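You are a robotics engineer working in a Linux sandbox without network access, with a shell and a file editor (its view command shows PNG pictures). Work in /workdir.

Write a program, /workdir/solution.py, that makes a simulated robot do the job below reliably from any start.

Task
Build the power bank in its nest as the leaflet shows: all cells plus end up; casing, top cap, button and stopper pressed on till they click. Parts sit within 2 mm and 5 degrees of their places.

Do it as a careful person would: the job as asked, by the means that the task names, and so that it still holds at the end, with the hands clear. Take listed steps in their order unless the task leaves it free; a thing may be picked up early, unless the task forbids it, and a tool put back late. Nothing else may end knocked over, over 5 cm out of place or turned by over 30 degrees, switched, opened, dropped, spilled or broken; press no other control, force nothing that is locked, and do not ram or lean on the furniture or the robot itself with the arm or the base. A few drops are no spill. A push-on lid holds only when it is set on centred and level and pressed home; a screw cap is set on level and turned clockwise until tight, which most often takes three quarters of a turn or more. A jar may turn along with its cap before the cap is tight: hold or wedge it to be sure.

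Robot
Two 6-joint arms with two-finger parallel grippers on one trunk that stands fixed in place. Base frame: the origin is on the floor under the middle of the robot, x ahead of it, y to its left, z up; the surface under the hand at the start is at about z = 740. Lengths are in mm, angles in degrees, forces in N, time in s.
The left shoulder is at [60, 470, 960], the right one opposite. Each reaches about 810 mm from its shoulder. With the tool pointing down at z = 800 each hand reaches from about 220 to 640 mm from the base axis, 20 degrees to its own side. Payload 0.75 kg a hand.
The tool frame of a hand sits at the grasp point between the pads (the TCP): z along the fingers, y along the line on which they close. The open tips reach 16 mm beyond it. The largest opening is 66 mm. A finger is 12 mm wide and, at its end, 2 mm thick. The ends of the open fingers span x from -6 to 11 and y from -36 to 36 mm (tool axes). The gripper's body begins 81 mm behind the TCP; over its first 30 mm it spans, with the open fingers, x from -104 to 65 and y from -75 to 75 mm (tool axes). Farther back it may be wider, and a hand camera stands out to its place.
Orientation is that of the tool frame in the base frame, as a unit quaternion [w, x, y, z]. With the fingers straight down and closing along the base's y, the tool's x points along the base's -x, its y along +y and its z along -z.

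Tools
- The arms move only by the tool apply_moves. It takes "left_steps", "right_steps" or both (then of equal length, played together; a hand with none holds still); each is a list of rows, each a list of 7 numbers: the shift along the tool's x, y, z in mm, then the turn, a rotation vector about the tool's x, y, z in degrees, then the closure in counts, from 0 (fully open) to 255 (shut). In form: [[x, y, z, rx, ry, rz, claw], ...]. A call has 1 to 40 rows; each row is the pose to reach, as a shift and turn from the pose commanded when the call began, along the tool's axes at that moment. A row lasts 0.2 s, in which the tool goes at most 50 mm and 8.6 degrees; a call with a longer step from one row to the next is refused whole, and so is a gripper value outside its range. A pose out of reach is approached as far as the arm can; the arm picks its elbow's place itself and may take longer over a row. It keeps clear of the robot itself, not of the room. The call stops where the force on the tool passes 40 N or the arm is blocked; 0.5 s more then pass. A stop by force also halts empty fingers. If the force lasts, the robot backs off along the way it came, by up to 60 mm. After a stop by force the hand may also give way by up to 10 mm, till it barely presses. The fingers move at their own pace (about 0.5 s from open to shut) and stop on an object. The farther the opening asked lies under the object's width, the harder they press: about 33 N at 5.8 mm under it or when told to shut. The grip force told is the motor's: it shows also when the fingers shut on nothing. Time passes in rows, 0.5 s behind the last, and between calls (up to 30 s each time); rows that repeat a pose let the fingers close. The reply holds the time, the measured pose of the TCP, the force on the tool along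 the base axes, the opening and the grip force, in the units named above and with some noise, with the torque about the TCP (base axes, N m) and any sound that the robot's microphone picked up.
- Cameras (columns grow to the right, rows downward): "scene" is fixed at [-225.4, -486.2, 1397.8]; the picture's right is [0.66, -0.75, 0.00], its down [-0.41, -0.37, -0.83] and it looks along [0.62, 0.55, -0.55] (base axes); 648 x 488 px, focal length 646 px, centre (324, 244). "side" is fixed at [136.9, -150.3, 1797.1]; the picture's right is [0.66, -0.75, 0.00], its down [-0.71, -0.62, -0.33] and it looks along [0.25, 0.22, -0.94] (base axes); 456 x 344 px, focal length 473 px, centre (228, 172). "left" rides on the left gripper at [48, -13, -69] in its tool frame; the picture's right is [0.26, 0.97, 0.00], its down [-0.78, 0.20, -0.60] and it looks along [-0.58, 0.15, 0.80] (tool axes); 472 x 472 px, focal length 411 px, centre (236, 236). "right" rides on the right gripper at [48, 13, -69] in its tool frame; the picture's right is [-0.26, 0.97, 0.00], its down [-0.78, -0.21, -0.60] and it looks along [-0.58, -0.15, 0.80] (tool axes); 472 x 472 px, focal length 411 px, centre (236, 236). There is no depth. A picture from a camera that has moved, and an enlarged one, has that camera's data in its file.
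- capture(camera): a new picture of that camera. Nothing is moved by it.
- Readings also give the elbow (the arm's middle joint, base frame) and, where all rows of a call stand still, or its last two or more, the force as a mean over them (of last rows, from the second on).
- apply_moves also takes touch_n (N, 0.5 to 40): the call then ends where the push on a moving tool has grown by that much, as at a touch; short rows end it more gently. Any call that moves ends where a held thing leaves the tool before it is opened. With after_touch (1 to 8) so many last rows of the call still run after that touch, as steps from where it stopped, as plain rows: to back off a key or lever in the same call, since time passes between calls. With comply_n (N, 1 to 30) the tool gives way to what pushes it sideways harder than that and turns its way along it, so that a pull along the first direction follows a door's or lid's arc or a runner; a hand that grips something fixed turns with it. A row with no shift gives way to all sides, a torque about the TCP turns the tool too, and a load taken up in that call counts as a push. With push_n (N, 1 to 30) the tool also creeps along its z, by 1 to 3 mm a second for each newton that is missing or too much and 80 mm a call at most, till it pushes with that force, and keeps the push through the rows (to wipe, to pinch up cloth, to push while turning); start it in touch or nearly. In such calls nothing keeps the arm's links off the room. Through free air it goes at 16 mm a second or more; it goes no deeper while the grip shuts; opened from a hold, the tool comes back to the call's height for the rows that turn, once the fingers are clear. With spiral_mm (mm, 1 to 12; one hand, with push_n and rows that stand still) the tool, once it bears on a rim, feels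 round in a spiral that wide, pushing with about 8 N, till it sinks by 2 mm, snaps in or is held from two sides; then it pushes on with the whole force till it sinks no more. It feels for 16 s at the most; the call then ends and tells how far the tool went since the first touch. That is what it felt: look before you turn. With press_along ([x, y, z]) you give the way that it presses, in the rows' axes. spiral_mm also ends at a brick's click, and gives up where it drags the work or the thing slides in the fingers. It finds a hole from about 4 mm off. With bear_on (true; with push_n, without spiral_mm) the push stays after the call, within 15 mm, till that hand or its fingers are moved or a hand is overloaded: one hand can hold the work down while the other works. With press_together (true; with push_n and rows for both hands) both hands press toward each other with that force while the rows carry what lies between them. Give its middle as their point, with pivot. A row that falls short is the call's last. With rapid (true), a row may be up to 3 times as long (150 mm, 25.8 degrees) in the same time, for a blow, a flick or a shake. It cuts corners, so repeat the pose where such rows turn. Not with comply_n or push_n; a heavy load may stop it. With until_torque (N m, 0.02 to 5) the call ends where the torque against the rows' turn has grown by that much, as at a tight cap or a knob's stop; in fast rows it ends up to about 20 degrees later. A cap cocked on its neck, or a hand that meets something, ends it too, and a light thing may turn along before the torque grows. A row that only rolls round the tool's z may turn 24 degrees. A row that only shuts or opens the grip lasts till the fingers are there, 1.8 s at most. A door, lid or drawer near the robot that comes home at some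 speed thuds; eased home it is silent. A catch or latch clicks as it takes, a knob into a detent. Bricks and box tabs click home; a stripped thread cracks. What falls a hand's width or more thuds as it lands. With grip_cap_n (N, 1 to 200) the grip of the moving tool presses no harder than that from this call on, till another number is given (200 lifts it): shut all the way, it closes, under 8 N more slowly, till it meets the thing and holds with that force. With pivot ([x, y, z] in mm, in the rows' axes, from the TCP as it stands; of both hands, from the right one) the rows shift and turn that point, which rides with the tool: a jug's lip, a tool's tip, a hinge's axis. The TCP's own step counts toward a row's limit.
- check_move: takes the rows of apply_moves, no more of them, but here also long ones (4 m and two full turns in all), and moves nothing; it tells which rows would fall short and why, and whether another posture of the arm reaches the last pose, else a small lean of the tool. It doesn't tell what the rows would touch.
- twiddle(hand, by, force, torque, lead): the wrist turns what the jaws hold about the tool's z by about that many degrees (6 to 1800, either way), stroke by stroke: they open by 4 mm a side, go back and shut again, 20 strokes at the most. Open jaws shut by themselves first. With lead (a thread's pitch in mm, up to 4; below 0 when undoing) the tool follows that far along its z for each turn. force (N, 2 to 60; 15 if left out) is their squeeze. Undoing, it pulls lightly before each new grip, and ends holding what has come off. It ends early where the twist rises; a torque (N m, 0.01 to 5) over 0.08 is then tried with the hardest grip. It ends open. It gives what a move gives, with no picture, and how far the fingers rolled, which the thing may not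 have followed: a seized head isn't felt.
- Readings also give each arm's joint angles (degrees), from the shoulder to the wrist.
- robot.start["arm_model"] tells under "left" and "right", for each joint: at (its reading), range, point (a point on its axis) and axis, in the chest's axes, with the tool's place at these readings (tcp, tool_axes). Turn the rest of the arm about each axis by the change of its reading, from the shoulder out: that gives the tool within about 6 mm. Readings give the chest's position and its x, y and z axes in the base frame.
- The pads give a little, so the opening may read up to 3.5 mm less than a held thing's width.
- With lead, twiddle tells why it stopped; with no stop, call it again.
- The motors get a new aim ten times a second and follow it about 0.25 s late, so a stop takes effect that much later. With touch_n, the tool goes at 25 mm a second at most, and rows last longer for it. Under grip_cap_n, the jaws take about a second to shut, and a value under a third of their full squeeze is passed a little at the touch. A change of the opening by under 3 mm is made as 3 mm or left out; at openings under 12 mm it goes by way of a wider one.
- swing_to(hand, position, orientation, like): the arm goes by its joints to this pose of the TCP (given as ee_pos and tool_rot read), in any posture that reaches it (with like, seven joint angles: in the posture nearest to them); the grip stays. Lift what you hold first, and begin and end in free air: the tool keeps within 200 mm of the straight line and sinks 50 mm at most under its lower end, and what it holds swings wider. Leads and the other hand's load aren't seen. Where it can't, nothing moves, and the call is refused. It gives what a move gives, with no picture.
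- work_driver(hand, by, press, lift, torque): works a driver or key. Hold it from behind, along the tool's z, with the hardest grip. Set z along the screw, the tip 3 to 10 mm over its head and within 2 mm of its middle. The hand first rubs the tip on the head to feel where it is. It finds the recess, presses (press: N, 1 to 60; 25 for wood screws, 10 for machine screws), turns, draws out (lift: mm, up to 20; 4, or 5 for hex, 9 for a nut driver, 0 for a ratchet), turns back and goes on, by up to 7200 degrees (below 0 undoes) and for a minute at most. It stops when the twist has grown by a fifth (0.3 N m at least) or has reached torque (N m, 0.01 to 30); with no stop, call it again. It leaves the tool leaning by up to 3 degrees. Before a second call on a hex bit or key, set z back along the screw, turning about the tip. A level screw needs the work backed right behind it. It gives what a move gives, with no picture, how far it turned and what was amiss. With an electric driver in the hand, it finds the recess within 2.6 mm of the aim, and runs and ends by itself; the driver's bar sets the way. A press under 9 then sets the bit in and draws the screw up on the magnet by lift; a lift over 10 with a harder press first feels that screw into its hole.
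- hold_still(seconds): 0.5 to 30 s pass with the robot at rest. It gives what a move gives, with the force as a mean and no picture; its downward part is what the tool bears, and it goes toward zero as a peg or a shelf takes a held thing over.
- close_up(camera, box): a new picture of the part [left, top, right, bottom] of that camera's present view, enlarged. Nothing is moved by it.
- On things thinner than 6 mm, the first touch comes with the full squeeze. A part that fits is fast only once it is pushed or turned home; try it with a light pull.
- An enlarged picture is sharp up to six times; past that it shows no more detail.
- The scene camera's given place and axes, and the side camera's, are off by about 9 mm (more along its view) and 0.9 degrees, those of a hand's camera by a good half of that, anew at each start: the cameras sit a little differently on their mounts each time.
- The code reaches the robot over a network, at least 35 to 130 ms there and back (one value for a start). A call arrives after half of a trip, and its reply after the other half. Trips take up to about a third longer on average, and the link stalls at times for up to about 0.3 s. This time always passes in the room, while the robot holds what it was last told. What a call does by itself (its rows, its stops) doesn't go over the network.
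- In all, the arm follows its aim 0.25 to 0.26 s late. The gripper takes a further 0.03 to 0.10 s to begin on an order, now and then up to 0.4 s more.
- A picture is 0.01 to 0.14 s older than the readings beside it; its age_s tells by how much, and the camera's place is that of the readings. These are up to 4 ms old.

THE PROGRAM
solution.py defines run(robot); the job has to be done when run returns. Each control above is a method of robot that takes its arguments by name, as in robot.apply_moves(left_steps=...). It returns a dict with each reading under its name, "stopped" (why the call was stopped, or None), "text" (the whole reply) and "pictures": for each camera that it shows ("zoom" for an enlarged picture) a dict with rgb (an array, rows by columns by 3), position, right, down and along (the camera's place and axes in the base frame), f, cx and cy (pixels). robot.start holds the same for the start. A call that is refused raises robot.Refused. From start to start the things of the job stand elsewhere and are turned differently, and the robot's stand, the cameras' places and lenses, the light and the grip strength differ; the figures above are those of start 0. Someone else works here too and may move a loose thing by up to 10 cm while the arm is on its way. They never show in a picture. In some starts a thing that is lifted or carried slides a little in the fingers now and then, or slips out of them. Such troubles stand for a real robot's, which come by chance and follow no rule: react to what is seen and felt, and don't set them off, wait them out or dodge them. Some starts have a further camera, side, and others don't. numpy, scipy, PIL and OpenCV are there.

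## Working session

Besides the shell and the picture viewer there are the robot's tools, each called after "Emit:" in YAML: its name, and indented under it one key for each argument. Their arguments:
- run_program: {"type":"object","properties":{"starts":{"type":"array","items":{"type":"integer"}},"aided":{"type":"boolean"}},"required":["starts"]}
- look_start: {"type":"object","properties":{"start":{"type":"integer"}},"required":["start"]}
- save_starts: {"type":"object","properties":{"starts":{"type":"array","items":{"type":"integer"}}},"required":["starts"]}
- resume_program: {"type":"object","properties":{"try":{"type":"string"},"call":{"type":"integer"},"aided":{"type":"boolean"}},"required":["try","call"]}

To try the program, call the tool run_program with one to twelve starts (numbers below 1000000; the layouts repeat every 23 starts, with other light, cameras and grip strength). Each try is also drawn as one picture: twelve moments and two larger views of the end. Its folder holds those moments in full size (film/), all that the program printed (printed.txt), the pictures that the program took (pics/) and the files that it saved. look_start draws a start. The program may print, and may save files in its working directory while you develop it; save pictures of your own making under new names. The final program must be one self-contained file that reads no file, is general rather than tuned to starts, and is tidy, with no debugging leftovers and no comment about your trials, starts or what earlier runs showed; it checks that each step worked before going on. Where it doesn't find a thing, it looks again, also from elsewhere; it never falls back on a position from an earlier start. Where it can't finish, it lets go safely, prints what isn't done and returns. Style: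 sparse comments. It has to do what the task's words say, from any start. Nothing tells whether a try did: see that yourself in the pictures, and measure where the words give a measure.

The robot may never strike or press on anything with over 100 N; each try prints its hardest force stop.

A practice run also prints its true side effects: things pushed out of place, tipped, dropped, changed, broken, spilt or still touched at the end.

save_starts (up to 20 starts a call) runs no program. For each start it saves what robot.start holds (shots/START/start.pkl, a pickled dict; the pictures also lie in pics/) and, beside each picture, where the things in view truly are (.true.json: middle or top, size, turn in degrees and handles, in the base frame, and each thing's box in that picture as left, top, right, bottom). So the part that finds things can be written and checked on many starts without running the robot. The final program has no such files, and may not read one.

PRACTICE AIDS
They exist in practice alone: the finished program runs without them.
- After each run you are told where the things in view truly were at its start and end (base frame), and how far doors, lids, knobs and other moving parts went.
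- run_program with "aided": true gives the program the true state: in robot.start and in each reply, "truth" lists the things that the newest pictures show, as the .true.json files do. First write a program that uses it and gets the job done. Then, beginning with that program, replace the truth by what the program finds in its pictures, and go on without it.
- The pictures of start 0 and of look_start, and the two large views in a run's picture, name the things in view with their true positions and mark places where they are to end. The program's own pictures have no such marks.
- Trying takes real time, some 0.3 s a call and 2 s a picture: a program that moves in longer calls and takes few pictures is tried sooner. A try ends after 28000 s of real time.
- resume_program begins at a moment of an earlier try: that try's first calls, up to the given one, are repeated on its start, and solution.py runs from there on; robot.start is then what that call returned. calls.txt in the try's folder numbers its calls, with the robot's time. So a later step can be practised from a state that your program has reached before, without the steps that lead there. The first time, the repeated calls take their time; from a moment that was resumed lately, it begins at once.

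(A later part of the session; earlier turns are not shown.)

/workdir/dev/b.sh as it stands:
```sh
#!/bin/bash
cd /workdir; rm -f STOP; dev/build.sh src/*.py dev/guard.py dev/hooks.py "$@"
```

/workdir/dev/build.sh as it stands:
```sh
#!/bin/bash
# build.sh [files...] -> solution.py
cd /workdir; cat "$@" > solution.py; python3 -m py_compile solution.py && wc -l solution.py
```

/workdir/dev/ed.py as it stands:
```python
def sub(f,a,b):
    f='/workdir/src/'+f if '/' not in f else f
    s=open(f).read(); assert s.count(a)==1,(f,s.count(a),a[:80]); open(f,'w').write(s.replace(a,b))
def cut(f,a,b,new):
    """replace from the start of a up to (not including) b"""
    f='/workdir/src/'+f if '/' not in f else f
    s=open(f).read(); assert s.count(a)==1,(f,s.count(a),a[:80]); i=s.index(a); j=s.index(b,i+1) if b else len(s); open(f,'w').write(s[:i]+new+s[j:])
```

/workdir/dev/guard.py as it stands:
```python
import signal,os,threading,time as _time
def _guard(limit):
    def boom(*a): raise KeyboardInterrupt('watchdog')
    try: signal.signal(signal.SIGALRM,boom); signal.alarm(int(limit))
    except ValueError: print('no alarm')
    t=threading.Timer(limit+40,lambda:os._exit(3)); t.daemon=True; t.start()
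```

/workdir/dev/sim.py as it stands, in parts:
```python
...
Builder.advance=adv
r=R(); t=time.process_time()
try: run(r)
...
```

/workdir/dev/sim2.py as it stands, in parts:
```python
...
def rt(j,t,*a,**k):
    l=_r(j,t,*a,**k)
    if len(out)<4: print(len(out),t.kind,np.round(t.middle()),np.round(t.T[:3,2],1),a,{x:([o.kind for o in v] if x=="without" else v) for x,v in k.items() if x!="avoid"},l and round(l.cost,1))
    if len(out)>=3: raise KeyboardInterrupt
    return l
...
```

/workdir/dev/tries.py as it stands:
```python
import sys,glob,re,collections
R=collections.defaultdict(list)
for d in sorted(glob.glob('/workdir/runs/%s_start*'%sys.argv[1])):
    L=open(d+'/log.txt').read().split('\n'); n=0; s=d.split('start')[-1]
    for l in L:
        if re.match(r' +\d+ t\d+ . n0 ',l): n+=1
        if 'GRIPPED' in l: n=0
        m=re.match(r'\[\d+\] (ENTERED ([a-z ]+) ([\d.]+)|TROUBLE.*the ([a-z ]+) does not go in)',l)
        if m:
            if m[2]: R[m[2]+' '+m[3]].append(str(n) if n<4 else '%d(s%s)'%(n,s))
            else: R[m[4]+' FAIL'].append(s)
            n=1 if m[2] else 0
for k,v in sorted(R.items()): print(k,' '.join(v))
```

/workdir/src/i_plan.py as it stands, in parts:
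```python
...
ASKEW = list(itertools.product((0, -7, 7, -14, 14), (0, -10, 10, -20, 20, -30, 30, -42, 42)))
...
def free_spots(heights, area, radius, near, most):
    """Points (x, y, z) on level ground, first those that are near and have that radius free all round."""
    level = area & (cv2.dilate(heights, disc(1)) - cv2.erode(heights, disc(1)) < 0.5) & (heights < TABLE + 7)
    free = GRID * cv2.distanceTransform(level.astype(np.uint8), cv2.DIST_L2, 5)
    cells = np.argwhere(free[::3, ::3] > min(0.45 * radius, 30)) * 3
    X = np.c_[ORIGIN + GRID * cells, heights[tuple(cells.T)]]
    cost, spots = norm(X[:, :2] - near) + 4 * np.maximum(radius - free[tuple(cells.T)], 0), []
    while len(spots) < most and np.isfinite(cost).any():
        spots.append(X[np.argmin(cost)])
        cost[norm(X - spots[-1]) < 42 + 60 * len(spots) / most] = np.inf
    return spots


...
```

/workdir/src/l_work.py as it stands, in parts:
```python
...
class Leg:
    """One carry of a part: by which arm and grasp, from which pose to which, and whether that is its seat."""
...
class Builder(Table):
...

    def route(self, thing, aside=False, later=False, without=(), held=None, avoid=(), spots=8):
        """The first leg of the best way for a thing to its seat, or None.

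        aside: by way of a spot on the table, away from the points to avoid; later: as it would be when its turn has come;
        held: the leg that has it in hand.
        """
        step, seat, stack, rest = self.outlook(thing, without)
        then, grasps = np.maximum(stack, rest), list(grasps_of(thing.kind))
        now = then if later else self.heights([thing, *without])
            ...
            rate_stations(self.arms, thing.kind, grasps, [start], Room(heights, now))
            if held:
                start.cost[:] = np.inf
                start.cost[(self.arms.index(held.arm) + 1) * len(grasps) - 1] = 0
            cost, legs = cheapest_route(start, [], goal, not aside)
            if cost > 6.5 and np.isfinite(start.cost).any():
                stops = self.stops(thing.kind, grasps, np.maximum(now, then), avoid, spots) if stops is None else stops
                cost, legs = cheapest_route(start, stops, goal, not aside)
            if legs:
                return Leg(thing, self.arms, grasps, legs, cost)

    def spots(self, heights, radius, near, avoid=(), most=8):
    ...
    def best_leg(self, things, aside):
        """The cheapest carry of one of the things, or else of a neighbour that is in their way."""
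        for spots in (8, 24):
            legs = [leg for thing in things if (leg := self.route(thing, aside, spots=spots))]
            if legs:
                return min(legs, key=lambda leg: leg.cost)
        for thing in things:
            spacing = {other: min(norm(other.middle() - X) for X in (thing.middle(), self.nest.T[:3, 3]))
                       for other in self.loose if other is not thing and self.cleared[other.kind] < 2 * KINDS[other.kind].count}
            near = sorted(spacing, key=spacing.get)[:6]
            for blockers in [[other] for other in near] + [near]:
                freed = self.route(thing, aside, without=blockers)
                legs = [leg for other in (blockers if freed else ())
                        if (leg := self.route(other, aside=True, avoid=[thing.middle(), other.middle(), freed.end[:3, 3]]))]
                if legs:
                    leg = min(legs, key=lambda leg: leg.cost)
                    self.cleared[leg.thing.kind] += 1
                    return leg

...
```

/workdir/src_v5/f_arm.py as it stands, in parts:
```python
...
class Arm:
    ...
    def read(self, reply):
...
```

```bash
cd /workdir; sed -i 's/avoid=(), spots=8):/avoid=(), spots=16):/; s/for spots in (8, 24):/for spots in (16, 40):/' src/l_work.py; sed -i 's/if len(out)<4: print/if len(out)==3: print/; s/if len(out)>=3: raise/if len(out)>3: raise/' dev/sim2.py; (OMP_NUM_THREADS=1 timeout 300 python3 dev/sim2.py 15 2>&1 | tail -30 | cut -c1-220) & for s in 8 21; do OMP_NUM_THREADS=1 timeout 300 python3 dev/sim.py $s | sed -e 's/ [a-z]*[LR]([2-5])//g'; done; wait
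```

```text
3 black holder [558. 375. 752.] [0. 0. 1.] (False,) {'spots': 16} 3.1
15 cellL*(5) botpL(4) greeL(3) blarL(3) ABORT | calls 86 sim 162 pics 55 cpu 25
8 storR*(22) cellR*(9) cellR(8) casgL*(12) casgL*(6) storR*(13) | calls 409 sim 774 pics 189 cpu 47
21 casgL*(11) storL*(7) casgL*(5) | calls 409 sim 702 pics 176 cpu 20
```

```bash
cd /workdir; sed -i 's/< 42 + 60 \* len(spots) \/ most\]/< 42 + 100 * len(spots) \/ most]/' src/i_plan.py; echo 8 21 9 15 20 2 | tr ' ' '\n' | OMP_NUM_THREADS=1 timeout 560 xargs -P2 -I{} sh -c 'timeout 200 python3 dev/sim.py {} 2>&1 | tail -4 | cut -c1-420' | sed -e 's/ [a-z]*[LR]([2-5])//g'
```

```text
21 casgL*(11) storL*(7) casgL*(5) | calls 409 sim 702 pics 176 cpu 20
9 casgL*(11) casgL*(6) | calls 358 sim 674 pics 171 cpu 13
8 storR*(22) cellR*(10) cellR(8) casgL*(13) casgL*(7) storR*(13) | calls 411 sim 773 pics 189 cpu 45
20 botpL*(7) greeL*(18) greeR(11) blarR(19) casgL*(16) casgR*(7) storR(6) | calls 394 sim 734 pics 181 cpu 39
15 cellL*(5) cellR*(5) cellR*(5) redeR*(18) redeL(8) casgL*(7) storL*(14) storL(6) | calls 446 sim 821 pics 194 cpu 56
2 casgL*(8) storL*(8) | calls 359 sim 676 pics 173 cpu 17
```

```bash
cd /workdir; sed -i 's/if len(out)==3: print/if len(out)<=int(sys.argv[2]): print/; s/if len(out)>3: raise/if len(out)>int(sys.argv[2]): raise/; s/l and round(l.cost,1))/l and (round(l.cost,1),np.round(l.end[:3,3]),l.last))/' dev/sim2.py; (OMP_NUM_THREADS=1 timeout 300 python3 dev/sim2.py 15 3 2>&1 | tail -32 | cut -c1-200 > tmp/a.txt) & OMP_NUM_THREADS=1 timeout 300 python3 dev/sim2.py 21 0 2>&1 | grep casing | cut -c1-200; wait; cat tmp/a.txt
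```

```text
0 casing [493. 476. 760.] [0.9 0.4 0. ] () {'later': True} (np.float64(12.5), array([271., 142., 754.]), False)
0 casing [493. 476. 760.] [0.9 0.4 0. ] () {'aside': True} (np.float64(11.4), array([443., 450., 760.]), False)
0 green plate [391. 412. 754.] [0. 0. 1.] () {'later': True} (np.float64(2.5), array([493., 176., 762.]), True)
0 black holder [558. 375. 752.] [0. 0. 1.] () {'later': True} (np.float64(3.1), array([493., 176., 756.]), True)
0 orange holder [343. 194. 748.] [0. 0. 1.] () {'later': True} (np.float64(2.5), array([493., 176., 812.]), True)
0 cell [474.  34. 778.] [0. 0. 1.] () {'later': True} (np.float64(2.6), array([493., 135., 756.]), True)
0 cell [ 373. -123.  781.] [0. 0. 1.] () {'later': True} (np.float64(3.4), array([493., 135., 756.]), True)
0 casing [583. 484. 760.] [-1.  -0.3  0. ] () {'later': True} (np.float64(7.2), array([330., 182., 740.]), False)
0 cell [ 575. -207.  776.] [0. 0. 1.] () {'later': True} (np.float64(5.0), array([360.,  32., 746.]), False)
0 top cap [398. -44. 752.] [-0.  0.  1.] () {'later': True} (np.float64(2.7), array([493., 176., 831.]), True)
0 stopper [369. 113. 746.] [-0. -0. -1.] () {'later': True} (np.float64(14.2), array([327., 231., 745.]), False)
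0 stopper [369. 113. 746.] [-0. -0. -1.] () {'aside': True} (np.float64(14.1), array([357., 231., 745.]), False)
0 cell [ 546. -104.  781.] [-0.  0.  1.] () {'later': True} (np.float64(5.1), array([360.,  32., 746.]), False)
0 button [ 335. -224.  746.] [0. 0. 1.] () {'later': True} (np.float64(5.2), array([493., 144., 836.]), True)
0 red plate [515. -44. 754.] [0. 0. 1.] () {'later': True} (np.float64(18.3), array([312., 110., 740.]), False)
0 red plate [515. -44. 754.] [0. 0. 1.] () {'aside': True} (np.float64(20.2), array([312., 110., 740.]), False)
0 board [457. -44. 758.] [0. 0. 1.] () {'later': True} (np.float64(4.2), array([493., 176., 824.]), True)
0 cell [409.  98. 749.] [ 0.1  1.  -0. ] () {'later': True} (np.float64(8.7), array([433., 409., 755.]), False)
0 cell [409.  98. 749.] [ 0.1  1.  -0. ] () {'aside': True} (np.float64(5.5), array([360., 260., 740.]), False)
1 bottom cap [581. 153. 746.] [-0.  0.  1.] (False,) {'spots': 16} (np.float64(4.2), array([493., 176., 750.]), True)
2 green plate [391. 412. 754.] [0. 0. 1.] (False,) {'spots': 16} (np.float64(2.5), array([493., 176., 762.]), True)
3 black holder [558. 375. 752.] [0. 0. 1.] (False,) {'spots': 16} (np.float64(3.1), array([493., 176., 756.]), True)
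15 cellL*(5) botpL(4) greeL(3) blarL(3) ABORT | calls 86 sim 162 pics 55 cpu 23
```

```bash
cd /workdir; sed -e 's/^r=R(); t=time.process_time()/def ch(j):\n    c=[t for t in j.loose if t.kind=="casing"][0]; print("nest",j.nest.T[:3,3])\n    _s=j.spots\n    h=j.heights([c]); print([tuple(np.round(x[:2]).astype(int).tolist()) for x in _s(h,74,(j.nest.T[0,3]-130,j.nest.T[1,3]\/2),most=16)])\n    for x in _s(h,74,(j.nest.T[0,3]-130,j.nest.T[1,3]\/2),most=150)[:70]:\n        j.spots=lambda *a,**k:[x]\n        l=j.route(c,aside=True)\n        if l: print(np.round(x),round(l.cost,1),np.round(l.end[:3,2],1))\n    raise KeyboardInterrupt\nBuilder.choose=ch\n&/' dev/sim.py > dev/sim3.py; (OMP_NUM_THREADS=1 timeout 300 python3 dev/sim3.py 8 2>&1 | tail -32 | cut -c1-300 > tmp/a.txt) & OMP_NUM_THREADS=1 timeout 300 python3 dev/sim3.py 21 2>&1 | tail -30 | cut -c1-300; wait; cat tmp/a.txt
```

```text
nest [437.15 127.98 750.  ]
[(324, 56), (264, 164), (240, 56), (312, -22), (354, 266), (240, 218), (438, -280), (432, 410), (276, -274), (510, 290), (528, -280), (534, 50), (624, 434), (288, 344), (630, -142), (258, 506)]
[264. 164. 740.] 10.0 [0. 0. 1.]
[312. -22. 746.] 10.3 [0. 0. 1.]
[246. 206. 740.] 9.5 [0. 0. 1.]
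[432. 410. 746.] 11.4 [-0.3 -1.   0. ]
[456. 290. 740.] 8.3 [0. 0. 1.]
[402. 290. 740.] 9.3 [0. 0. 1.]
[396. 374. 746.] 8.3 [0. 0. 1.]
[540. 194. 740.] 10.8 [0. 0. 1.]
[624. 434. 740.] 8.4 [0. 0. 1.]
[288. 344. 746.] 7.9 [0. 0. 1.]
[ 246. -232.  740.] 17.6 [0. 0. 1.]
[480. 398. 746.] 11.4 [0.3 1.  0. ]
[678. 452. 740.] 8.8 [0. 0. 1.]
[384. 434. 746.] 7.9 [0. 0. 1.]
[276. 404. 746.] 7.9 [0. 0. 1.]
[594. 488. 740.] 8.5 [0. 0. 1.]
[258. 506. 740.] 8.0 [0. 0. 1.]
[324. 512. 740.] 8.0 [0. 0. 1.]
[486. 458. 746.] 11.4 [0.3 1.  0. ]
[666. 392. 740.] 14.8 [0. 0. 1.]
[396. 518. 740.] 8.0 [0. 0. 1.]
[540. 524. 740.] 9.8 [0. 0. 1.]
[660. 512. 740.] 8.4 [0. 0. 1.]
[732. 494. 740.] 10.2 [0. 0. 1.]
21 ABORT | calls 13 sim 38 pics 17 cpu 38
nest [488.81 -25.27 750.  ]
[(330, 26), (336, 74), (312, -22), (378, 32), (300, -82), (396, -178), (294, 110), (462, 104), (564, 92), (336, 188), (360, -424), (474, -418), (678, 296), (546, 194), (594, -412), (432, 260)]
[330.  26. 740.] 15.0 [-0.9 -0.5  0. ]
[330.  74. 740.] 15.4 [-0. -1.  0.]
[312. -16. 740.] 9.6 [0. 0. 1.]
[372.  50. 740.] 9.6 [0. 0. 1.]
[294. 104. 740.] 8.6 [0. 0. 1.]
[516. 104. 740.] 8.9 [0. 0. 1.]
[336. 182. 746.] 8.2 [0. 0. 1.]
[678. 296. 740.] 8.6 [0. 0. 1.]
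[336. 236. 746.] 8.2 [0. 0. 1.]
[546. 188. 746.] 8.8 [0. 0. 1.]
[432. 236. 746.] 10.3 [0. 0. 1.]
[540. 248. 746.] 8.8 [0. 0. 1.]
[732. 308. 740.] 12.7 [0. 0. 1.]
[360. 350. 740.] 13.4 [0. 1. 0.]
[420. 350. 740.] 13.4 [0. 1. 0.]
[486. 350. 740.] 14.0 [0. 1. 0.]
[642. 338. 740.] 16.2 [-0.3 -1.   0. ]
[300. 338. 740.] 8.2 [0. 0. 1.]
[552. 350. 740.] 15.2 [-0. -1.  0.]
[702. 362. 740.] 8.7 [0. 0. 1.]
8 ABORT | calls 15 sim 43 pics 19 cpu 39
```

```bash
cd /workdir; python3 - <<'E'
exec(open('/workdir/dev/ed.py').read())
sub('l_work.py','''            if legs:
                return Leg(thing, self.arms, grasps, legs, cost)
''','''            if legs and (cost < 10 or held or skews is ASKEW):
                return Leg(thing, self.arms, grasps, legs, cost)
''')
E
echo 8 21 9 15 20 14 17 4| tr ' ' '\n' | OMP_NUM_THREADS=1 timeout 560 xargs -P2 -I{} sh -c 'timeout 200 python3 dev/sim.py {} 2>&1 | tail -4 | cut -c1-420' | sed -e 's/ [a-z]*[LR]([2-5])//g'
```

```text
21 storL*(7) casgL*(8) | calls 392 sim 659 pics 172 cpu 21
9 casgL*(11) casgL*(6) | calls 358 sim 674 pics 171 cpu 15
8 storR*(22) cellR*(10) cellR(8) casgL*(8) storR*(13) | calls 397 sim 745 pics 185 cpu 45
15 cellL*(5) cellR*(5) cellR*(5) redeL(6) casgL*(7) storL*(14) storL(6) | calls 434 sim 802 pics 190 cpu 56
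20 botpL*(7) greeL*(18) greeR(11) blarR(19) casgL*(14) casgR*(7) storR(6) | calls 393 sim 732 pics 181 cpu 52
14 storR*(10) cellR*(7) cellR*(7) casgL*(6) | calls 406 sim 721 pics 185 cpu 42
17 cellR*(5) redeR(8) casgL*(6) butnL*(10) storR*(12) | calls 419 sim 747 pics 183 cpu 57
4 butnL*(7) casgL*(7) storR*(7) | calls 377 sim 705 pics 178 cpu 24
```

```bash
cd /workdir; cp -r src src_v6; dev/b.sh
```

```text
2837 solution.py
```

Emit:
run_program:
  starts: [35,59,37,38,39,63,41,42,66,44,45,31]
  aided: true

```text
start 35: the program ran to its end; ended at 1024 s after 708 calls; force stops 0; side effects: none; picture: runs/035_start35/film.png
truly, at the start (base frame, mm): bottom cap middle [370.0, 415.0, 750.0], turned 114.0 degrees; green contact plate middle [434.0, 326.0, 754.0], turned -89.0 degrees; black cell holder middle [456.0, 200.0, 746.0], turned -179.0 degrees; round cell middle [410.0, 37.0, 772.0], turned -162.0 degrees; round cell middle [368.0, -81.0, 778.0], turned -112.0 degrees; round cell middle [363.0, -163.0, 778.0], turned 68.0 degrees; round cell middle [364.0, -217.0, 778.0], turned -135.0 degrees; round cell middle [528.0, -284.0, 772.0], turned 41.0 degrees; orange cell holder middle [499.0, 425.0, 751.0], turned 165.0 degrees; red contact plate middle [558.0, -145.0, 754.0], turned -90.0 degrees; control board middle [502.0, -145.0, 758.0], turned -90.0 degrees; outer casing middle [667.0, 405.0, 759.0], turned 162.0 degrees; top cap middle [577.0, -46.0, 751.0], turned 22.0 degrees; power button middle [341.0, 143.0, 746.0], turned -101.0 degrees; dust stopper middle [348.0, -18.0, 746.0], turned 158.0 degrees; cell mat middle [500.0, -145.0, 750.0], turned -90.0 degrees
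truly, at the end (base frame, mm): bottom cap middle [540.0, 75.0, 755.0], turned -90.0 degrees; green contact plate middle [540.0, 74.0, 755.0], turned 90.0 degrees; black cell holder middle [540.0, 75.0, 761.0], turned -90.0 degrees; round cell middle [407.0, 39.0, 772.0], turned -147.0 degrees; round cell middle [352.0, 37.0, 772.0], turned -164.0 degrees; round cell middle [385.0, -7.0, 772.0], turned 58.0 degrees; round cell middle [386.0, 280.0, 778.0], turned -126.0 degrees; round cell middle [410.0, -301.0, 772.0], turned 160.0 degrees; orange cell holder middle [661.0, 84.0, 753.0], turned -92.0 degrees; red contact plate middle [558.0, -145.0, 754.0], turned -90.0 degrees; control board middle [502.0, -145.0, 758.0], turned -90.0 degrees; outer casing middle [668.0, 406.0, 759.0], turned 162.0 degrees; top cap middle [577.0, -46.0, 751.0], turned 22.0 degrees; power button middle [341.0, 143.0, 746.0], turned -101.0 degrees; dust stopper middle [348.0, -18.0, 746.0], turned 158.0 degrees; cell mat middle [500.0, -145.0, 750.0], turned -90.0 degrees
aborted too many troubles

start 59: the program ran to its end; ended at 888 s after 656 calls; force stops 0; side effects: none; picture: runs/035_start59/film.png
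truly, at the start (base frame, mm): bottom cap middle [337.0, 148.0, 750.0], turned 111.0 degrees; green contact plate middle [393.0, 234.0, 754.0], turned -90.0 degrees; black cell holder middle [496.0, 219.0, 752.0], turned -46.0 degrees; round cell middle [572.0, -10.0, 772.0], turned -106.0 degrees; round cell middle [422.0, -156.0, 778.0], turned -12.0 degrees; round cell middle [572.0, -245.0, 778.0], turned -90.0 degrees; round cell middle [650.0, -275.0, 772.0], turned 21.0 degrees; round cell middle [530.0, -323.0, 778.0], turned 89.0 degrees; orange cell holder middle [344.0, -23.0, 748.0], turned 161.0 degrees; red contact plate middle [508.0, -245.0, 754.0], turned -90.0 degrees; control board middle [452.0, -245.0, 758.0], turned -90.0 degrees; outer casing middle [576.0, 234.0, 787.0], turned -90.0 degrees; top cap middle [596.0, -414.0, 745.0], turned 46.0 degrees; power button middle [350.0, -162.0, 752.0], turned -20.0 degrees; dust stopper middle [404.0, -344.0, 752.0], turned 179.0 degrees; flat battery pack middle [365.0, -560.0, 756.0], turned -90.0 degrees
truly, at the end (base frame, mm): bottom cap middle [490.0, -25.0, 755.0], turned -90.0 degrees; green contact plate middle [490.0, -25.0, 755.0], turned 90.0 degrees; black cell holder middle [490.0, -25.0, 761.0], turned -90.0 degrees; round cell middle [490.0, -66.0, 789.0], turned -60.0 degrees; round cell middle [489.0, -5.0, 789.0], turned -104.0 degrees; round cell middle [489.0, -26.0, 789.0], turned -61.0 degrees; round cell middle [489.0, 15.0, 789.0], turned 7.0 degrees; round cell middle [489.0, -46.0, 789.0], turned -13.0 degrees; orange cell holder middle [490.0, -25.0, 819.0], turned -90.0 degrees; red contact plate middle [489.0, -25.0, 823.0], turned -90.0 degrees; control board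 middle [490.0, -25.0, 829.0], turned -90.0 degrees; outer casing middle [490.0, -25.0, 795.0], turned -90.0 degrees; top cap middle [490.0, -25.0, 838.0], turned -90.0 degrees; power button middle [490.0, -57.0, 844.0], turned 177.0 degrees; dust stopper middle [490.0, 3.0, 844.0], turned 90.0 degrees; flat battery pack middle [365.0, -560.0, 756.0], turned -90.0 degrees

start 37: the program ran to its end; ended at 1107 s after 796 calls; force stops 0; side effects: none; picture: runs/035_start37/film.png
truly, at the start (base frame, mm): bottom cap middle [333.0, 27.0, 745.0], turned -37.0 degrees; green contact plate middle [362.0, 233.0, 754.0], turned -93.0 degrees; black cell holder middle [417.0, 230.0, 752.0], turned -93.0 degrees; round cell middle [394.0, -46.0, 772.0], turned 110.0 degrees; round cell middle [556.0, -213.0, 778.0], turned -93.0 degrees; round cell middle [608.0, -254.0, 759.0], turned 104.0 degrees; round cell middle [606.0, -337.0, 749.0], turned 94.0 degrees; round cell middle [562.0, -398.0, 772.0], turned 131.0 degrees; orange cell holder middle [478.0, 325.0, 752.0], turned 111.0 degrees; red contact plate middle [491.0, -250.0, 754.0], turned -93.0 degrees; control board middle [435.0, -247.0, 758.0], turned -93.0 degrees; outer casing middle [425.0, 126.0, 758.0], turned 177.0 degrees; top cap middle [326.0, -110.0, 749.0], turned -107.0 degrees; power button middle [572.0, -109.0, 746.0], turned 147.0 degrees; dust stopper middle [514.0, -57.0, 752.0], turned 104.0 degrees; cell mat middle [433.0, -247.0, 750.0], turned -93.0 degrees
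truly, at the end (base frame, mm): bottom cap middle [490.0, -25.0, 755.0], turned -90.0 degrees; black cell holder middle [490.0, -25.0, 761.0], turned 90.0 degrees; round cell middle [489.0, 15.0, 789.0], turned 112.0 degrees; round cell middle [489.0, -5.0, 789.0], turned -65.0 degrees; round cell middle [490.0, -46.0, 789.0], turned -148.0 degrees; orange cell holder middle [490.0, -26.0, 819.0], turned -89.0 degrees; red contact plate middle [490.0, -26.0, 823.0], turned 90.0 degrees; control board middle [490.0, -26.0, 829.0], turned -89.0 degrees; outer casing middle [490.0, -25.0, 795.0], turned -90.0 degrees; top cap middle [490.0, -25.0, 836.0], turned -90.0 degrees; power button middle [490.0, -57.0, 843.0], turned 138.0 degrees; dust stopper middle [490.0, 3.0, 843.0], turned 90.0 degrees; flat battery pack middle [365.0, -560.0, 756.0], turned -90.0 degrees; main board middle [365.0, -650.0, 755.0], turned -90.0 degrees; cell mat middle [431.0, -247.0, 750.0], turned -93.0 degrees; wide parts mat middle [450.0, -605.0, 746.0], turned -90.0 degrees

start 38: the program ran to its end; ended at 1138 s after 765 calls; force stops 0; side effects: none; picture: runs/035_start38/film.png
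truly, at the start (base frame, mm): bottom cap middle [579.0, 152.0, 745.0], turned 80.0 degrees; green contact plate middle [388.0, 411.0, 754.0], turned -92.0 degrees; black cell holder middle [555.0, 374.0, 752.0], turned 34.0 degrees; round cell middle [407.0, 97.0, 749.0], turned -6.0 degrees; round cell middle [471.0, 33.0, 778.0], turned 139.0 degrees; round cell middle [543.0, -105.0, 778.0], turned -57.0 degrees; round cell middle [370.0, -124.0, 778.0], turned -99.0 degrees; round cell middle [572.0, -207.0, 772.0], turned -71.0 degrees; orange cell holder middle [340.0, 194.0, 748.0], turned 178.0 degrees; red contact plate middle [508.0, -45.0, 754.0], turned -90.0 degrees; control board middle [452.0, -45.0, 758.0], turned -90.0 degrees; outer casing middle [579.0, 484.0, 760.0], turned -72.0 degrees; top cap middle [394.0, -45.0, 751.0], turned -90.0 degrees; power button middle [332.0, -225.0, 746.0], turned -36.0 degrees; dust stopper middle [366.0, 113.0, 746.0], turned -51.0 degrees; cell mat middle [450.0, -45.0, 750.0], turned -90.0 degrees
truly, at the end (base frame, mm): bottom cap middle [490.0, 175.0, 755.0], turned 90.0 degrees; green contact plate middle [490.0, 175.0, 755.0], turned -90.0 degrees; black cell holder middle [490.0, 175.0, 761.0], turned -90.0 degrees; round cell middle [490.0, 216.0, 789.0], turned 129.0 degrees; round cell middle [490.0, 196.0, 789.0], turned -56.0 degrees; round cell middle [490.0, 155.0, 789.0], turned 80.0 degrees; round cell middle [490.0, 175.0, 789.0], turned 54.0 degrees; round cell middle [490.0, 135.0, 789.0], turned 79.0 degrees; orange cell holder middle [490.0, 175.0, 819.0], turned -90.0 degrees; red contact plate middle [490.0, 175.0, 823.0], turned -90.0 degrees; control board middle [489.0,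 176.0, 829.0], turned -90.0 degrees; outer casing middle [490.0, 175.0, 795.0], turned -90.0 degrees; top cap middle [490.0, 175.0, 836.0], turned -90.0 degrees; power button middle [490.0, 143.0, 843.0], turned -127.0 degrees; dust stopper middle [490.0, 203.0, 843.0], turned 90.0 degrees; main board middle [365.0, -450.0, 755.0], turned -90.0 degrees

start 39: the program ran to its end; ended at 1307 s after 963 calls; force stops 0; side effects: none; picture: runs/035_start39/film.png
truly, at the start (base frame, mm): bottom cap middle [303.0, 275.0, 751.0], turned 102.0 degrees; green contact plate middle [386.0, 226.0, 754.0], turned -90.0 degrees; black cell holder middle [441.0, 226.0, 752.0], turned -90.0 degrees; round cell middle [403.0, 79.0, 772.0], turned -14.0 degrees; round cell middle [559.0, -43.0, 772.0], turned 16.0 degrees; round cell middle [388.0, -57.0, 772.0], turned 24.0 degrees; round cell middle [402.0, -278.0, 778.0], turned -62.0 degrees; round cell middle [535.0, -415.0, 772.0], turned 134.0 degrees; orange cell holder middle [600.0, 307.0, 752.0], turned -163.0 degrees; red contact plate middle [508.0, -245.0, 754.0], turned -90.0 degrees; control board middle [452.0, -245.0, 758.0], turned -90.0 degrees; outer casing middle [532.0, 116.0, 758.0], turned 21.0 degrees; top cap middle [378.0, -14.0, 745.0], turned 1.0 degrees; power button middle [513.0, -29.0, 752.0], turned -111.0 degrees; dust stopper middle [293.0, 3.0, 746.0], turned 1.0 degrees; cell mat middle [450.0, -245.0, 750.0], turned -90.0 degrees
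truly, at the end (base frame, mm): bottom cap middle [490.0, -25.0, 755.0], turned -90.0 degrees; green contact plate middle [490.0, -25.0, 755.0], turned -90.0 degrees; black cell holder middle [490.0, -25.0, 761.0], turned -90.0 degrees; round cell middle [489.0, -45.0, 789.0], turned 18.0 degrees; round cell middle [490.0, -66.0, 789.0], turned 18.0 degrees; round cell middle [489.0, 16.0, 789.0], turned 23.0 degrees; round cell middle [489.0, -5.0, 789.0], turned 164.0 degrees; round cell middle [489.0, -25.0, 789.0], turned 58.0 degrees; red contact plate middle [489.0, -25.0, 823.0], turned -90.0 degrees; control board middle [489.0, -25.0, 829.0], turned -90.0 degrees; outer casing middle [490.0, -25.0, 795.0], turned -90.0 degrees; top cap middle [490.0, -25.0, 836.0], turned -90.0 degrees; power button middle [490.0, -57.0, 843.0], turned -112.0 degrees; dust stopper middle [293.0, 3.0, 746.0], turned 1.0 degrees; cell mat middle [450.0, -245.0, 750.0], turned -90.0 degrees; leaflet middle [719.0, -25.0, 873.0], turned -90.0 degrees
aborted watchdog

start 63: the program ran to its end; ended at 1229 s after 917 calls; force stops 0; side effects: pb plus is still touched; picture: runs/035_start63/film.png
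truly, at the start (base frame, mm): bottom cap middle [301.0, 391.0, 751.0], turned -89.0 degrees; green contact plate middle [358.0, 392.0, 754.0], turned -89.0 degrees; black cell holder middle [572.0, 426.0, 751.0], turned -30.0 degrees; round cell middle [533.0, 252.0, 772.0], turned -138.0 degrees; round cell middle [569.0, -38.0, 778.0], turned -88.0 degrees; round cell middle [672.0, -127.0, 772.0], turned -14.0 degrees; round cell middle [634.0, -208.0, 772.0], turned 171.0 degrees; round cell middle [534.0, -228.0, 772.0], turned 46.0 degrees; orange cell holder middle [432.0, 377.0, 754.0], turned 64.0 degrees; red contact plate middle [506.0, -80.0, 754.0], turned -88.0 degrees; control board middle [450.0, -81.0, 758.0], turned -88.0 degrees; outer casing middle [405.0, 211.0, 758.0], turned 149.0 degrees; top cap middle [386.0, 25.0, 750.0], turned 88.0 degrees; power button middle [435.0, 43.0, 746.0], turned -43.0 degrees; dust stopper middle [300.0, -185.0, 748.0], turned -8.0 degrees; cell mat middle [448.0, -81.0, 750.0], turned -88.0 degrees
truly, at the end (base frame, mm): bottom cap middle [490.0, 125.0, 755.0], turned 90.0 degrees; green contact plate middle [490.0, 125.0, 755.0], turned 90.0 degrees; black cell holder middle [490.0, 125.0, 761.0], turned -90.0 degrees; round cell middle [491.0, 165.0, 789.0], turned -169.0 degrees; round cell middle [491.0, 145.0, 789.0], turned -135.0 degrees; round cell middle [491.0, 84.0, 789.0], turned 45.0 degrees; round cell middle [491.0, 104.0, 789.0], turned -99.0 degrees; round cell middle [491.0, 125.0, 789.0], turned 163.0 degrees; orange cell holder middle [491.0, 125.0, 819.0], turned 90.0 degrees; red contact plate middle [492.0, 124.0, 830.0], turned -90.0 degrees; control board middle [450.0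, -81.0, 758.0], turned -88.0 degrees; outer casing middle [404.0, 212.0, 758.0], turned 149.0 degrees; top cap middle [386.0, 25.0, 750.0], turned 87.0 degrees; power button middle [432.0, 42.0, 746.0], turned -42.0 degrees; dust stopper middle [300.0, -185.0, 748.0], turned -8.0 degrees; leaflet middle [713.0, 164.0, 873.0], turned -90.0 degrees
aborted watchdog

start 41: the program ran to its end; ended at 1072 s after 741 calls; force stops 0; side effects: none; picture: runs/035_start41/film.png
truly, at the start (base frame, mm): bottom cap middle [295.0, 291.0, 749.0], turned -89.0 degrees; green contact plate middle [395.0, 235.0, 754.0], turned -85.0 degrees; black cell holder middle [469.0, 71.0, 746.0], turned 21.0 degrees; round cell middle [341.0, -19.0, 772.0], turned 114.0 degrees; round cell middle [386.0, -141.0, 778.0], turned -4.0 degrees; round cell middle [644.0, -280.0, 772.0], turned 48.0 degrees; round cell middle [538.0, -286.0, 778.0], turned -177.0 degrees; round cell middle [569.0, -389.0, 772.0], turned 156.0 degrees; orange cell holder middle [327.0, 59.0, 748.0], turned -39.0 degrees; red contact plate middle [501.0, -234.0, 754.0], turned -94.0 degrees; control board middle [445.0, -230.0, 758.0], turned -94.0 degrees; outer casing middle [625.0, 295.0, 759.0], turned -31.0 degrees; top cap middle [414.0, -417.0, 745.0], turned 6.0 degrees; power button middle [551.0, -60.0, 746.0], turned 120.0 degrees; dust stopper middle [356.0, -126.0, 752.0], turned 22.0 degrees; cell mat middle [443.0, -230.0, 750.0], turned -94.0 degrees
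truly, at the end (base frame, mm): bottom cap middle [490.0, -25.0, 755.0], turned 90.0 degrees; green contact plate middle [490.0, -26.0, 755.0], turned 90.0 degrees; black cell holder middle [489.0, -25.0, 761.0], turned -90.0 degrees; round cell middle [489.0, 15.0, 789.0], turned 129.0 degrees; round cell middle [490.0, -5.0, 789.0], turned -112.0 degrees; round cell middle [489.0, -66.0, 789.0], turned 75.0 degrees; round cell middle [490.0, -46.0, 789.0], turned -147.0 degrees; round cell middle [489.0, -26.0, 789.0], turned -160.0 degrees; orange cell holder middle [490.0, -26.0, 819.0], turned -90.0 degrees; red contact plate middle [490.0, -26.0, 823.0], turned -90.0 degrees; control board middle [490.0, -26.0, 829.0], turned -90.0 degrees; outer casing middle [490.0, -25.0, 795.0], turned -90.0 degrees; top cap middle [490.0, -25.0, 836.0], turned -90.0 degrees; power button middle [490.0, -57.0, 843.0], turned 100.0 degrees; dust stopper middle [489.0, 3.0, 844.0], turned -90.0 degrees; flat battery pack middle [365.0, -560.0, 756.0], turned -90.0 degrees

start 42: the program ran to its end; ended at 1245 s after 893 calls; force stops 0; side effects: none; picture: runs/035_start42/film.png
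truly, at the start (base frame, mm): bottom cap middle [389.0, 176.0, 745.0], turned 106.0 degrees; green contact plate middle [382.0, 392.0, 754.0], turned -81.0 degrees; black cell holder middle [511.0, 317.0, 750.0], turned -19.0 degrees; round cell middle [478.0, 196.0, 778.0], turned 170.0 degrees; round cell middle [557.0, 201.0, 772.0], turned 51.0 degrees; round cell middle [374.0, -77.0, 778.0], turned 94.0 degrees; round cell middle [634.0, -171.0, 772.0], turned 144.0 degrees; round cell middle [518.0, -222.0, 778.0], turned 132.0 degrees; orange cell holder middle [497.0, 12.0, 748.0], turned -4.0 degrees; red contact plate middle [500.0, -128.0, 754.0], turned -87.0 degrees; control board middle [445.0, -131.0, 758.0], turned -87.0 degrees; outer casing middle [567.0, 473.0, 760.0], turned 20.0 degrees; top cap middle [412.0, -244.0, 749.0], turned 168.0 degrees; power button middle [396.0, 39.0, 746.0], turned -11.0 degrees; dust stopper middle [373.0, -153.0, 752.0], turned -47.0 degrees; cell mat middle [443.0, -131.0, 750.0], turned -87.0 degrees
truly, at the end (base frame, mm): bottom cap middle [490.0, 125.0, 755.0], turned -90.0 degrees; green contact plate middle [490.0, 126.0, 755.0], turned 90.0 degrees; black cell holder middle [490.0, 126.0, 761.0], turned 90.0 degrees; round cell middle [490.0, 167.0, 789.0], turned -42.0 degrees; round cell middle [490.0, 146.0, 789.0], turned -38.0 degrees; round cell middle [490.0, 126.0, 789.0], turned 93.0 degrees; round cell middle [490.0, 85.0, 789.0], turned -143.0 degrees; round cell middle [490.0, 106.0, 789.0], turned -106.0 degrees; orange cell holder middle [490.0, 126.0, 819.0], turned -90.0 degrees; red contact plate middle [491.0, 126.0, 823.0], turned -90.0 degrees; control board middle [491.0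, 126.0, 829.0], turned -90.0 degrees; outer casing middle [490.0, 125.0, 795.0], turned 90.0 degrees; top cap middle [489.0, 126.0, 836.0], turned -90.0 degrees; power button middle [489.0, 94.0, 843.0], turned -71.0 degrees; dust stopper middle [489.0, 154.0, 844.0], turned -90.0 degrees; flat battery pack middle [365.0, -410.0, 756.0], turned -90.0 degrees

start 66: the program ran to its end; ended at 1468 s after 757 calls; force stops 0; side effects: none; picture: runs/035_start66/film.png
truly, at the start (base frame, mm): bottom cap middle [348.0, 273.0, 751.0], turned 84.0 degrees; green contact plate middle [422.0, 226.0, 754.0], turned -89.0 degrees; black cell holder middle [627.0, -39.0, 746.0], turned 108.0 degrees; round cell middle [514.0, 90.0, 772.0], turned 95.0 degrees; round cell middle [613.0, -218.0, 778.0], turned -86.0 degrees; round cell middle [677.0, -258.0, 749.0], turned 92.0 degrees; round cell middle [618.0, -298.0, 778.0], turned -86.0 degrees; round cell middle [614.0, -456.0, 772.0], turned 118.0 degrees; orange cell holder middle [411.0, 10.0, 748.0], turned 74.0 degrees; red contact plate middle [552.0, -262.0, 754.0], turned -86.0 degrees; control board middle [496.0, -265.0, 758.0], turned -86.0 degrees; outer casing middle [560.0, 187.0, 760.0], turned -125.0 degrees; top cap middle [487.0, -397.0, 749.0], turned 78.0 degrees; power button middle [558.0, -362.0, 752.0], turned 8.0 degrees; dust stopper middle [369.0, -99.0, 746.0], turned -146.0 degrees; cell mat middle [494.0, -265.0, 750.0], turned -86.0 degrees
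truly, at the end (base frame, mm): bottom cap middle [540.0, -25.0, 755.0], turned -90.0 degrees; green contact plate middle [540.0, -25.0, 755.0], turned -90.0 degrees; black cell holder middle [647.0, -42.0, 746.0], turned 92.0 degrees; round cell middle [431.0, -213.0, 778.0], turned -177.0 degrees; round cell middle [434.0, -316.0, 778.0], turned 64.0 degrees; round cell middle [677.0, -258.0, 749.0], turned 92.0 degrees; round cell middle [618.0, -298.0, 778.0], turned -86.0 degrees; round cell middle [614.0, -456.0, 772.0], turned 118.0 degrees; orange cell holder middle [340.0, -9.0, 748.0], turned 121.0 degrees; red contact plate middle [552.0, -262.0, 754.0], turned -86.0 degrees; control board middle [424.0, -38.0, 745.0], turned -105.0 degrees; outer casing middle [559.0, 187.0, 760.0], turned -125.0 degrees; top cap middle [504.0, -441.0, 745.0], turned -30.0 degrees; power button middle [321.0, -99.0, 746.0], turned -171.0 degrees; dust stopper middle [369.0, -99.0, 746.0], turned -146.0 degrees; cell mat middle [494.0, -265.0, 750.0], turned -86.0 degrees
aborted watchdog

start 44: the program ran to its end; ended at 1344 s after 960 calls; force stops 0; side effects: pb sleeve is still touched; picture: runs/035_start44/film.png
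truly, at the start (base frame, mm): bottom cap middle [458.0, 224.0, 745.0], turned 165.0 degrees; green contact plate middle [336.0, 388.0, 754.0], turned -80.0 degrees; black cell holder middle [310.0, 105.0, 746.0], turned -161.0 degrees; round cell middle [486.0, -6.0, 778.0], turned -11.0 degrees; round cell middle [331.0, -64.0, 778.0], turned 149.0 degrees; round cell middle [360.0, -106.0, 778.0], turned -33.0 degrees; round cell middle [576.0, -136.0, 772.0], turned 165.0 degrees; round cell middle [582.0, -211.0, 772.0], turned 87.0 degrees; orange cell holder middle [305.0, 224.0, 748.0], turned 142.0 degrees; red contact plate middle [458.0, -95.0, 754.0], turned -90.0 degrees; control board middle [402.0, -95.0, 758.0], turned -90.0 degrees; outer casing middle [499.0, 473.0, 760.0], turned 111.0 degrees; top cap middle [348.0, -187.0, 751.0], turned -87.0 degrees; power button middle [280.0, 48.0, 746.0], turned -8.0 degrees; dust stopper middle [491.0, 77.0, 746.0], turned -46.0 degrees; cell mat middle [400.0, -95.0, 750.0], turned -90.0 degrees
truly, at the end (base frame, mm): bottom cap middle [440.0, 125.0, 755.0], turned 90.0 degrees; green contact plate middle [440.0, 126.0, 755.0], turned -90.0 degrees; black cell holder middle [440.0, 125.0, 761.0], turned -90.0 degrees; round cell middle [440.0, 146.0, 789.0], turned 93.0 degrees; round cell middle [440.0, 166.0, 789.0], turned 31.0 degrees; round cell middle [440.0, 125.0, 789.0], turned 86.0 degrees; round cell middle [440.0, 105.0, 789.0], turned -122.0 degrees; round cell middle [440.0, 85.0, 789.0], turned 102.0 degrees; orange cell holder middle [439.0, 125.0, 819.0], turned -90.0 degrees; red contact plate middle [439.0, 125.0, 823.0], turned -90.0 degrees; control board middle [439.0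, 125.0, 829.0], turned -90.0 degrees; outer casing middle [439.0, 126.0, 804.0], turned -90.0 degrees; top cap middle [348.0, -187.0, 751.0], turned -87.0 degrees; power button middle [280.0, 48.0, 746.0], turned -8.0 degrees; dust stopper middle [462.0, 283.0, 746.0], turned -165.0 degrees; leaflet middle [671.0, 121.0, 873.0], turned -90.0 degrees
aborted watchdog

start 45: the program ran to its end; ended at 1294 s after 987 calls; force stops 0; side effects: pb board is still touched; picture: runs/035_start45/film.png
truly, at the start (base frame, mm): bottom cap middle [419.0, 186.0, 745.0], turned 46.0 degrees; green contact plate middle [387.0, 331.0, 754.0], turned -94.0 degrees; black cell holder middle [312.0, 185.0, 746.0], turned 84.0 degrees; round cell middle [504.0, 2.0, 778.0], turned -27.0 degrees; round cell middle [345.0, -52.0, 778.0], turned -70.0 degrees; round cell middle [572.0, -145.0, 778.0], turned -90.0 degrees; round cell middle [685.0, -176.0, 772.0], turned -38.0 degrees; round cell middle [364.0, -237.0, 778.0], turned 158.0 degrees; orange cell holder middle [567.0, 195.0, 751.0], turned 73.0 degrees; red contact plate middle [508.0, -145.0, 754.0], turned -90.0 degrees; control board middle [452.0, -145.0, 758.0], turned -90.0 degrees; outer casing middle [389.0, 87.0, 754.0], turned 24.0 degrees; top cap middle [398.0, -328.0, 745.0], turned -5.0 degrees; power button middle [466.0, -10.0, 746.0], turned -51.0 degrees; dust stopper middle [280.0, -84.0, 746.0], turned -45.0 degrees; cell mat middle [450.0, -145.0, 750.0], turned -90.0 degrees
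truly, at the end (base frame, mm): bottom cap middle [490.0, 75.0, 755.0], turned -90.0 degrees; green contact plate middle [490.0, 75.0, 755.0], turned 90.0 degrees; black cell holder middle [490.0, 75.0, 761.0], turned -90.0 degrees; round cell middle [489.0, 95.0, 789.0], turned -89.0 degrees; round cell middle [489.0, 116.0, 789.0], turned -54.0 degrees; round cell middle [490.0, 55.0, 789.0], turned -13.0 degrees; round cell middle [490.0, 34.0, 789.0], turned 30.0 degrees; round cell middle [490.0, 75.0, 789.0], turned -25.0 degrees; orange cell holder middle [490.0, 75.0, 819.0], turned 91.0 degrees; red contact plate middle [490.0, 75.0, 823.0], turned -89.0 degrees; control board middle [490.0, 75.0, 836.0], turned -89.0 degrees; outer casing middle [389.0, 87.0, 754.0], turned 24.0 degrees; top cap middle [398.0, -328.0, 745.0], turned -5.0 degrees; power button middle [466.0, -10.0, 746.0], turned -51.0 degrees; dust stopper middle [280.0, -84.0, 746.0], turned -45.0 degrees; leaflet middle [718.0, 122.0, 873.0], turned -89.0 degrees
aborted watchdog

start 31: the program ran to its end; ended at 1330 s after 871 calls; force stops 0; side effects: none; picture: runs/035_start31/film.png
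truly, at the start (base frame, mm): bottom cap middle [485.0, 199.0, 751.0], turned 95.0 degrees; green contact plate middle [386.0, 221.0, 754.0], turned -90.0 degrees; black cell holder middle [412.0, 97.0, 749.0], turned -78.0 degrees; round cell middle [557.0, -81.0, 749.0], turned -90.0 degrees; round cell middle [552.0, -123.0, 778.0], turned -74.0 degrees; round cell middle [578.0, -220.0, 778.0], turned -87.0 degrees; round cell middle [732.0, -272.0, 772.0], turned 114.0 degrees; round cell middle [332.0, -330.0, 778.0], turned 157.0 degrees; orange cell holder middle [397.0, -35.0, 748.0], turned -141.0 degrees; red contact plate middle [514.0, -224.0, 754.0], turned -87.0 degrees; control board middle [458.0, -227.0, 758.0], turned -87.0 degrees; outer casing middle [634.0, 295.0, 758.0], turned -14.0 degrees; top cap middle [384.0, -282.0, 751.0], turned 91.0 degrees; power button middle [296.0, -188.0, 746.0], turned -174.0 degrees; dust stopper middle [582.0, -43.0, 746.0], turned 73.0 degrees; cell mat middle [456.0, -227.0, 750.0], turned -87.0 degrees
truly, at the end (base frame, mm): 
aborted watchdog
```

```bash
cd /workdir; cat dev/sum.sh; python3 dev/tries.py 035 | tail -30; for s in 35 59 37 38 39 63 41 42 66 44 45 31; do echo "== $s: $(grep -c . runs/035_start$s/log.txt) $(grep END runs/035_start$s/log.txt) $(grep BUILT runs/035_start$s/log.txt | tail -1)"; grep -E "TROUBLE|BUG|ABANDON" runs/035_start$s/log.txt | cut -c1-170 | head -14; done
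```

```text
#!/bin/bash
for d in /workdir/runs/$1_start${2:-*}; do [ -d $d ] && echo "== $(basename $d)" && grep -E "BUILT|TROUBLE|ABANDON|END|NOWATCH|SETTLE|BUG" $d/log.txt | sed "s/in \[.*, '\([a-z_]*\)', '\([a-z_]*\)'\]/\1.\2/; s/the arm was stopped: stopped in/STOP/" | cut -c1-${W:-130} | awk '{ if ($2=="BUILT") printf "%s%s ", $1,substr($3,1,3); else if ($2=="SETTLE"||$2=="NOWATCH"||$2=="ABANDON") printf "%s%s ", $1,$2; else printf "\n   %s\n", $0 }' | grep -v '^$' | head -${N:-20}; done
black holder 5.4 1 1 1 1 3 1 2 1 1 1 2
board 3.15 2 1 1 1 2 1 2 1
bottom cap 8.7 1 1 1 1 1 1 1 1 1 2 1 1
button 4.9 1 1 1 4(s41) 1 1
casing 13.6 1 1 1 1 1 1 1 1
casing 7 1 1 1 1 1 1 1
casing 73 1 1 1 1 1 1 1 1
cell 11.2 1 2 1 1 1 2 3 1 1 1 1 1 1 1 1 2 1 1 1 1 1 1 1 5(s39) 1 1 1 1 1 1 1 1 1 1 2 1 1 1 2 1 1 1 1 1 1 1 1 1 1 1 1 1 1 2 2
cell FAIL 39 39
green plate 7 1 1 1 1 1 1 1 4(s44) 1 1 1 1
green plate FAIL 44
orange holder 9.1 1 1 1 1 1 1 1 1 1 1
red plate 4.75 3 6(s37) 2 1 1 1 1 2 1
red plate FAIL 42 45 45 45 63
stopper 5.2 1 1 1 1 1
top cap 5.2 4(s31) 1 3 1 1 1 1
== 35: 694 [708] END 2 sim 1024 real 1613 [364] BUILT cell 8 sim 532 real 774 cpu 67 mem 266
[380] TROUBLE Trouble('the arm was stopped: stopped in row 4 (left hand): the held thing left the tool; the commanded pose is now the measured one') in ['approach', 'line
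[381] TROUBLE Lost('the orange holder has slipped out') in ['deliver']
[404] TROUBLE Lost('the orange holder is not where it was') in ['choose', 'lose']
[524] TROUBLE Lost('the black holder is not where it was') in ['choose', 'lose']
[547] TROUBLE Lost('no black holder is in sight') in ['choose']
[570] TROUBLE Lost('no black holder is in sight') in ['choose']
[593] TROUBLE Lost('no black holder is in sight') in ['choose']
[616] TROUBLE Lost('no black holder is in sight') in ['choose']
[639] TROUBLE Lost('no black holder is in sight') in ['choose']
[662] TROUBLE Lost('no black holder is in sight') in ['choose']
[685] TROUBLE Lost('no black holder is in sight') in ['choose']
[708] TROUBLE Lost('no black holder is in sight') in ['choose']
== 59: 811 [656] END 15 sim 888 real 1385 [655] BUILT stopper 15 sim 884 real 1382 cpu 66 mem 259
== 37: 985 [796] END 15 sim 1107 real 1828 [795] BUILT stopper 15 sim 1104 real 1824 cpu 112 mem 259
== 38: 939 [765] END 15 sim 1138 real 1861 [763] BUILT stopper 15 sim 1128 real 1851 cpu 117 mem 265
== 39: 1191 [963] END 13 sim 1305 real 2200 [932] BUILT top cap 13 sim 1260 real 2115 cpu 101 mem 471
[496] TROUBLE Trouble('the cell does not go in') in ['deliver', 'run', 'put_in', 'enter']
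[596] TROUBLE Trouble('the cell does not go in') in ['deliver', 'run', 'put_in', 'enter']
[857] TROUBLE Lost('the top cap is not where it was') in ['pick', 'lose']
== 63: 1042 [917] END 9 sim 1228 real 2200 [402] BUILT orange holder 9 sim 614 real 906 cpu 69 mem 259
[534] TROUBLE Lost('the orange holder is not in its place') in ['run', 'put_in', 'enter', 'look']
[691] TROUBLE Trouble('the red plate does not go in') in ['deliver', 'run', 'put_in', 'enter']
[693] ABANDON
[732] TROUBLE Trouble('the arm was stopped: stopped in row 5 (left hand): the held thing left the tool; the commanded pose is now the measured one') in ['rise', 'line', '
[733] TROUBLE Lost('the red plate has slipped out') in ['deliver']
[772] ABANDON
[804] TROUBLE Lost('the red plate is not where it was') in ['choose', 'lose']
== 41: 896 [741] END 15 sim 1072 real 1705 [739] BUILT stopper 15 sim 1064 real 1697 cpu 88 mem 263
[90] TROUBLE Lost('the bottom cap is not where it was') in ['pick', 'grasp', 'lose']
== 42: 1062 [893] END 15 sim 1244 real 2171 [891] BUILT stopper 15 sim 1236 real 2161 cpu 128 mem 411
[59] TROUBLE Lost('the bottom cap is not where it was') in ['pick', 'lose']
[516] TROUBLE Trouble('the red plate does not go in') in ['deliver', 'run', 'put_in', 'enter']
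[518] ABANDON
[710] TROUBLE Trouble('the arm was stopped: stopped in row 5 (right hand): the held thing left the tool; the commanded pose is now the measured one') in ['rise', 'line', 
[711] TROUBLE Lost('the top cap has slipped out') in ['deliver']
== 66: 735 [757] END 2 sim 1468 real 2200 [326] BUILT green plate 2 sim 511 real 698 cpu 109 mem 254
[133] ABANDON
[175] TROUBLE Trouble('the arm was stopped: stopped in row 4 (right hand): the held thing left the tool; the commanded pose is now the measured one') in ['rise', 'line', 
[176] TROUBLE Lost('the green plate has slipped out') in ['deliver']
[215] TROUBLE Lost('the green plate is not where it was') in ['pick', 'grasp', 'lose']
[254] TROUBLE Lost('the green plate is not where it was') in ['pick', 'grasp', 'lose']
[343] TROUBLE Lost('the black holder is not where it was') in ['pick', 'grasp', 'lose']
[370] TROUBLE Lost('the black holder is not where it was') in ['choose', 'lose']
[394] TROUBLE Lost('the black holder is not where it was') in ['choose', 'lose']
== 44: 1072 [960] END 11 sim 1341 real 2200 [874] BUILT board 11 sim 1233 real 1973 cpu 218 mem 281
[158] TROUBLE Lost('the bottom cap is not in its place') in ['enter', 'lower', 'line_up', 'look']
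[160] ABANDON
[188] TROUBLE Lost('the green plate is not where it was') in ['choose', 'lose']
[234] TROUBLE Lost('the green plate is not where it was') in ['pick', 'grasp', 'lose']
[258] TROUBLE Lost('the green plate is not where it was') in ['choose', 'lose']
[393] TROUBLE Trouble('the green plate does not go in') in ['deliver', 'run', 'put_in', 'enter']
[395] ABANDON
[423] TROUBLE Lost('the green plate is not where it was') in ['choose', 'lose']
== 45: 1153 [987] END 10 sim 1294 real 2200 [844] BUILT red plate 10 sim 1094 real 1925 cpu 101 mem 351
[476] TROUBLE Trouble('the red plate does not go in') in ['deliver', 'run', 'put_in', 'enter']
[599] TROUBLE Trouble('the red plate does not go in') in ['deliver', 'run', 'put_in', 'enter']
[601] ABANDON
[769] TROUBLE Trouble('the red plate does not go in') in ['deliver', 'run', 'put_in', 'enter']
[771] ABANDON
[862] TROUBLE Lost('the board is not where it was') in ['pick', 'grasp', 'lose']
[902] TROUBLE Lost('the board is not where it was') in ['pick', 'grasp', 'lose']
[938] TROUBLE Trouble('the arm was stopped: stopped in row 1 (right hand): the held thing left the tool; the commanded pose is now the measured one') in ['pick', 'grasp',
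== 31: 1022 [871] END 13 sim 1328 real 2200 [867] BUILT top cap 13 sim 1322 real 2193 cpu 179 mem 397
[71] ABANDON
[531] TROUBLE Trouble('out of reach') in ['enter', 'try_gate', 'steer', 'send']
[533] ABANDON
[561] TROUBLE Lost('the red plate is not where it was') in ['choose', 'lose']
```

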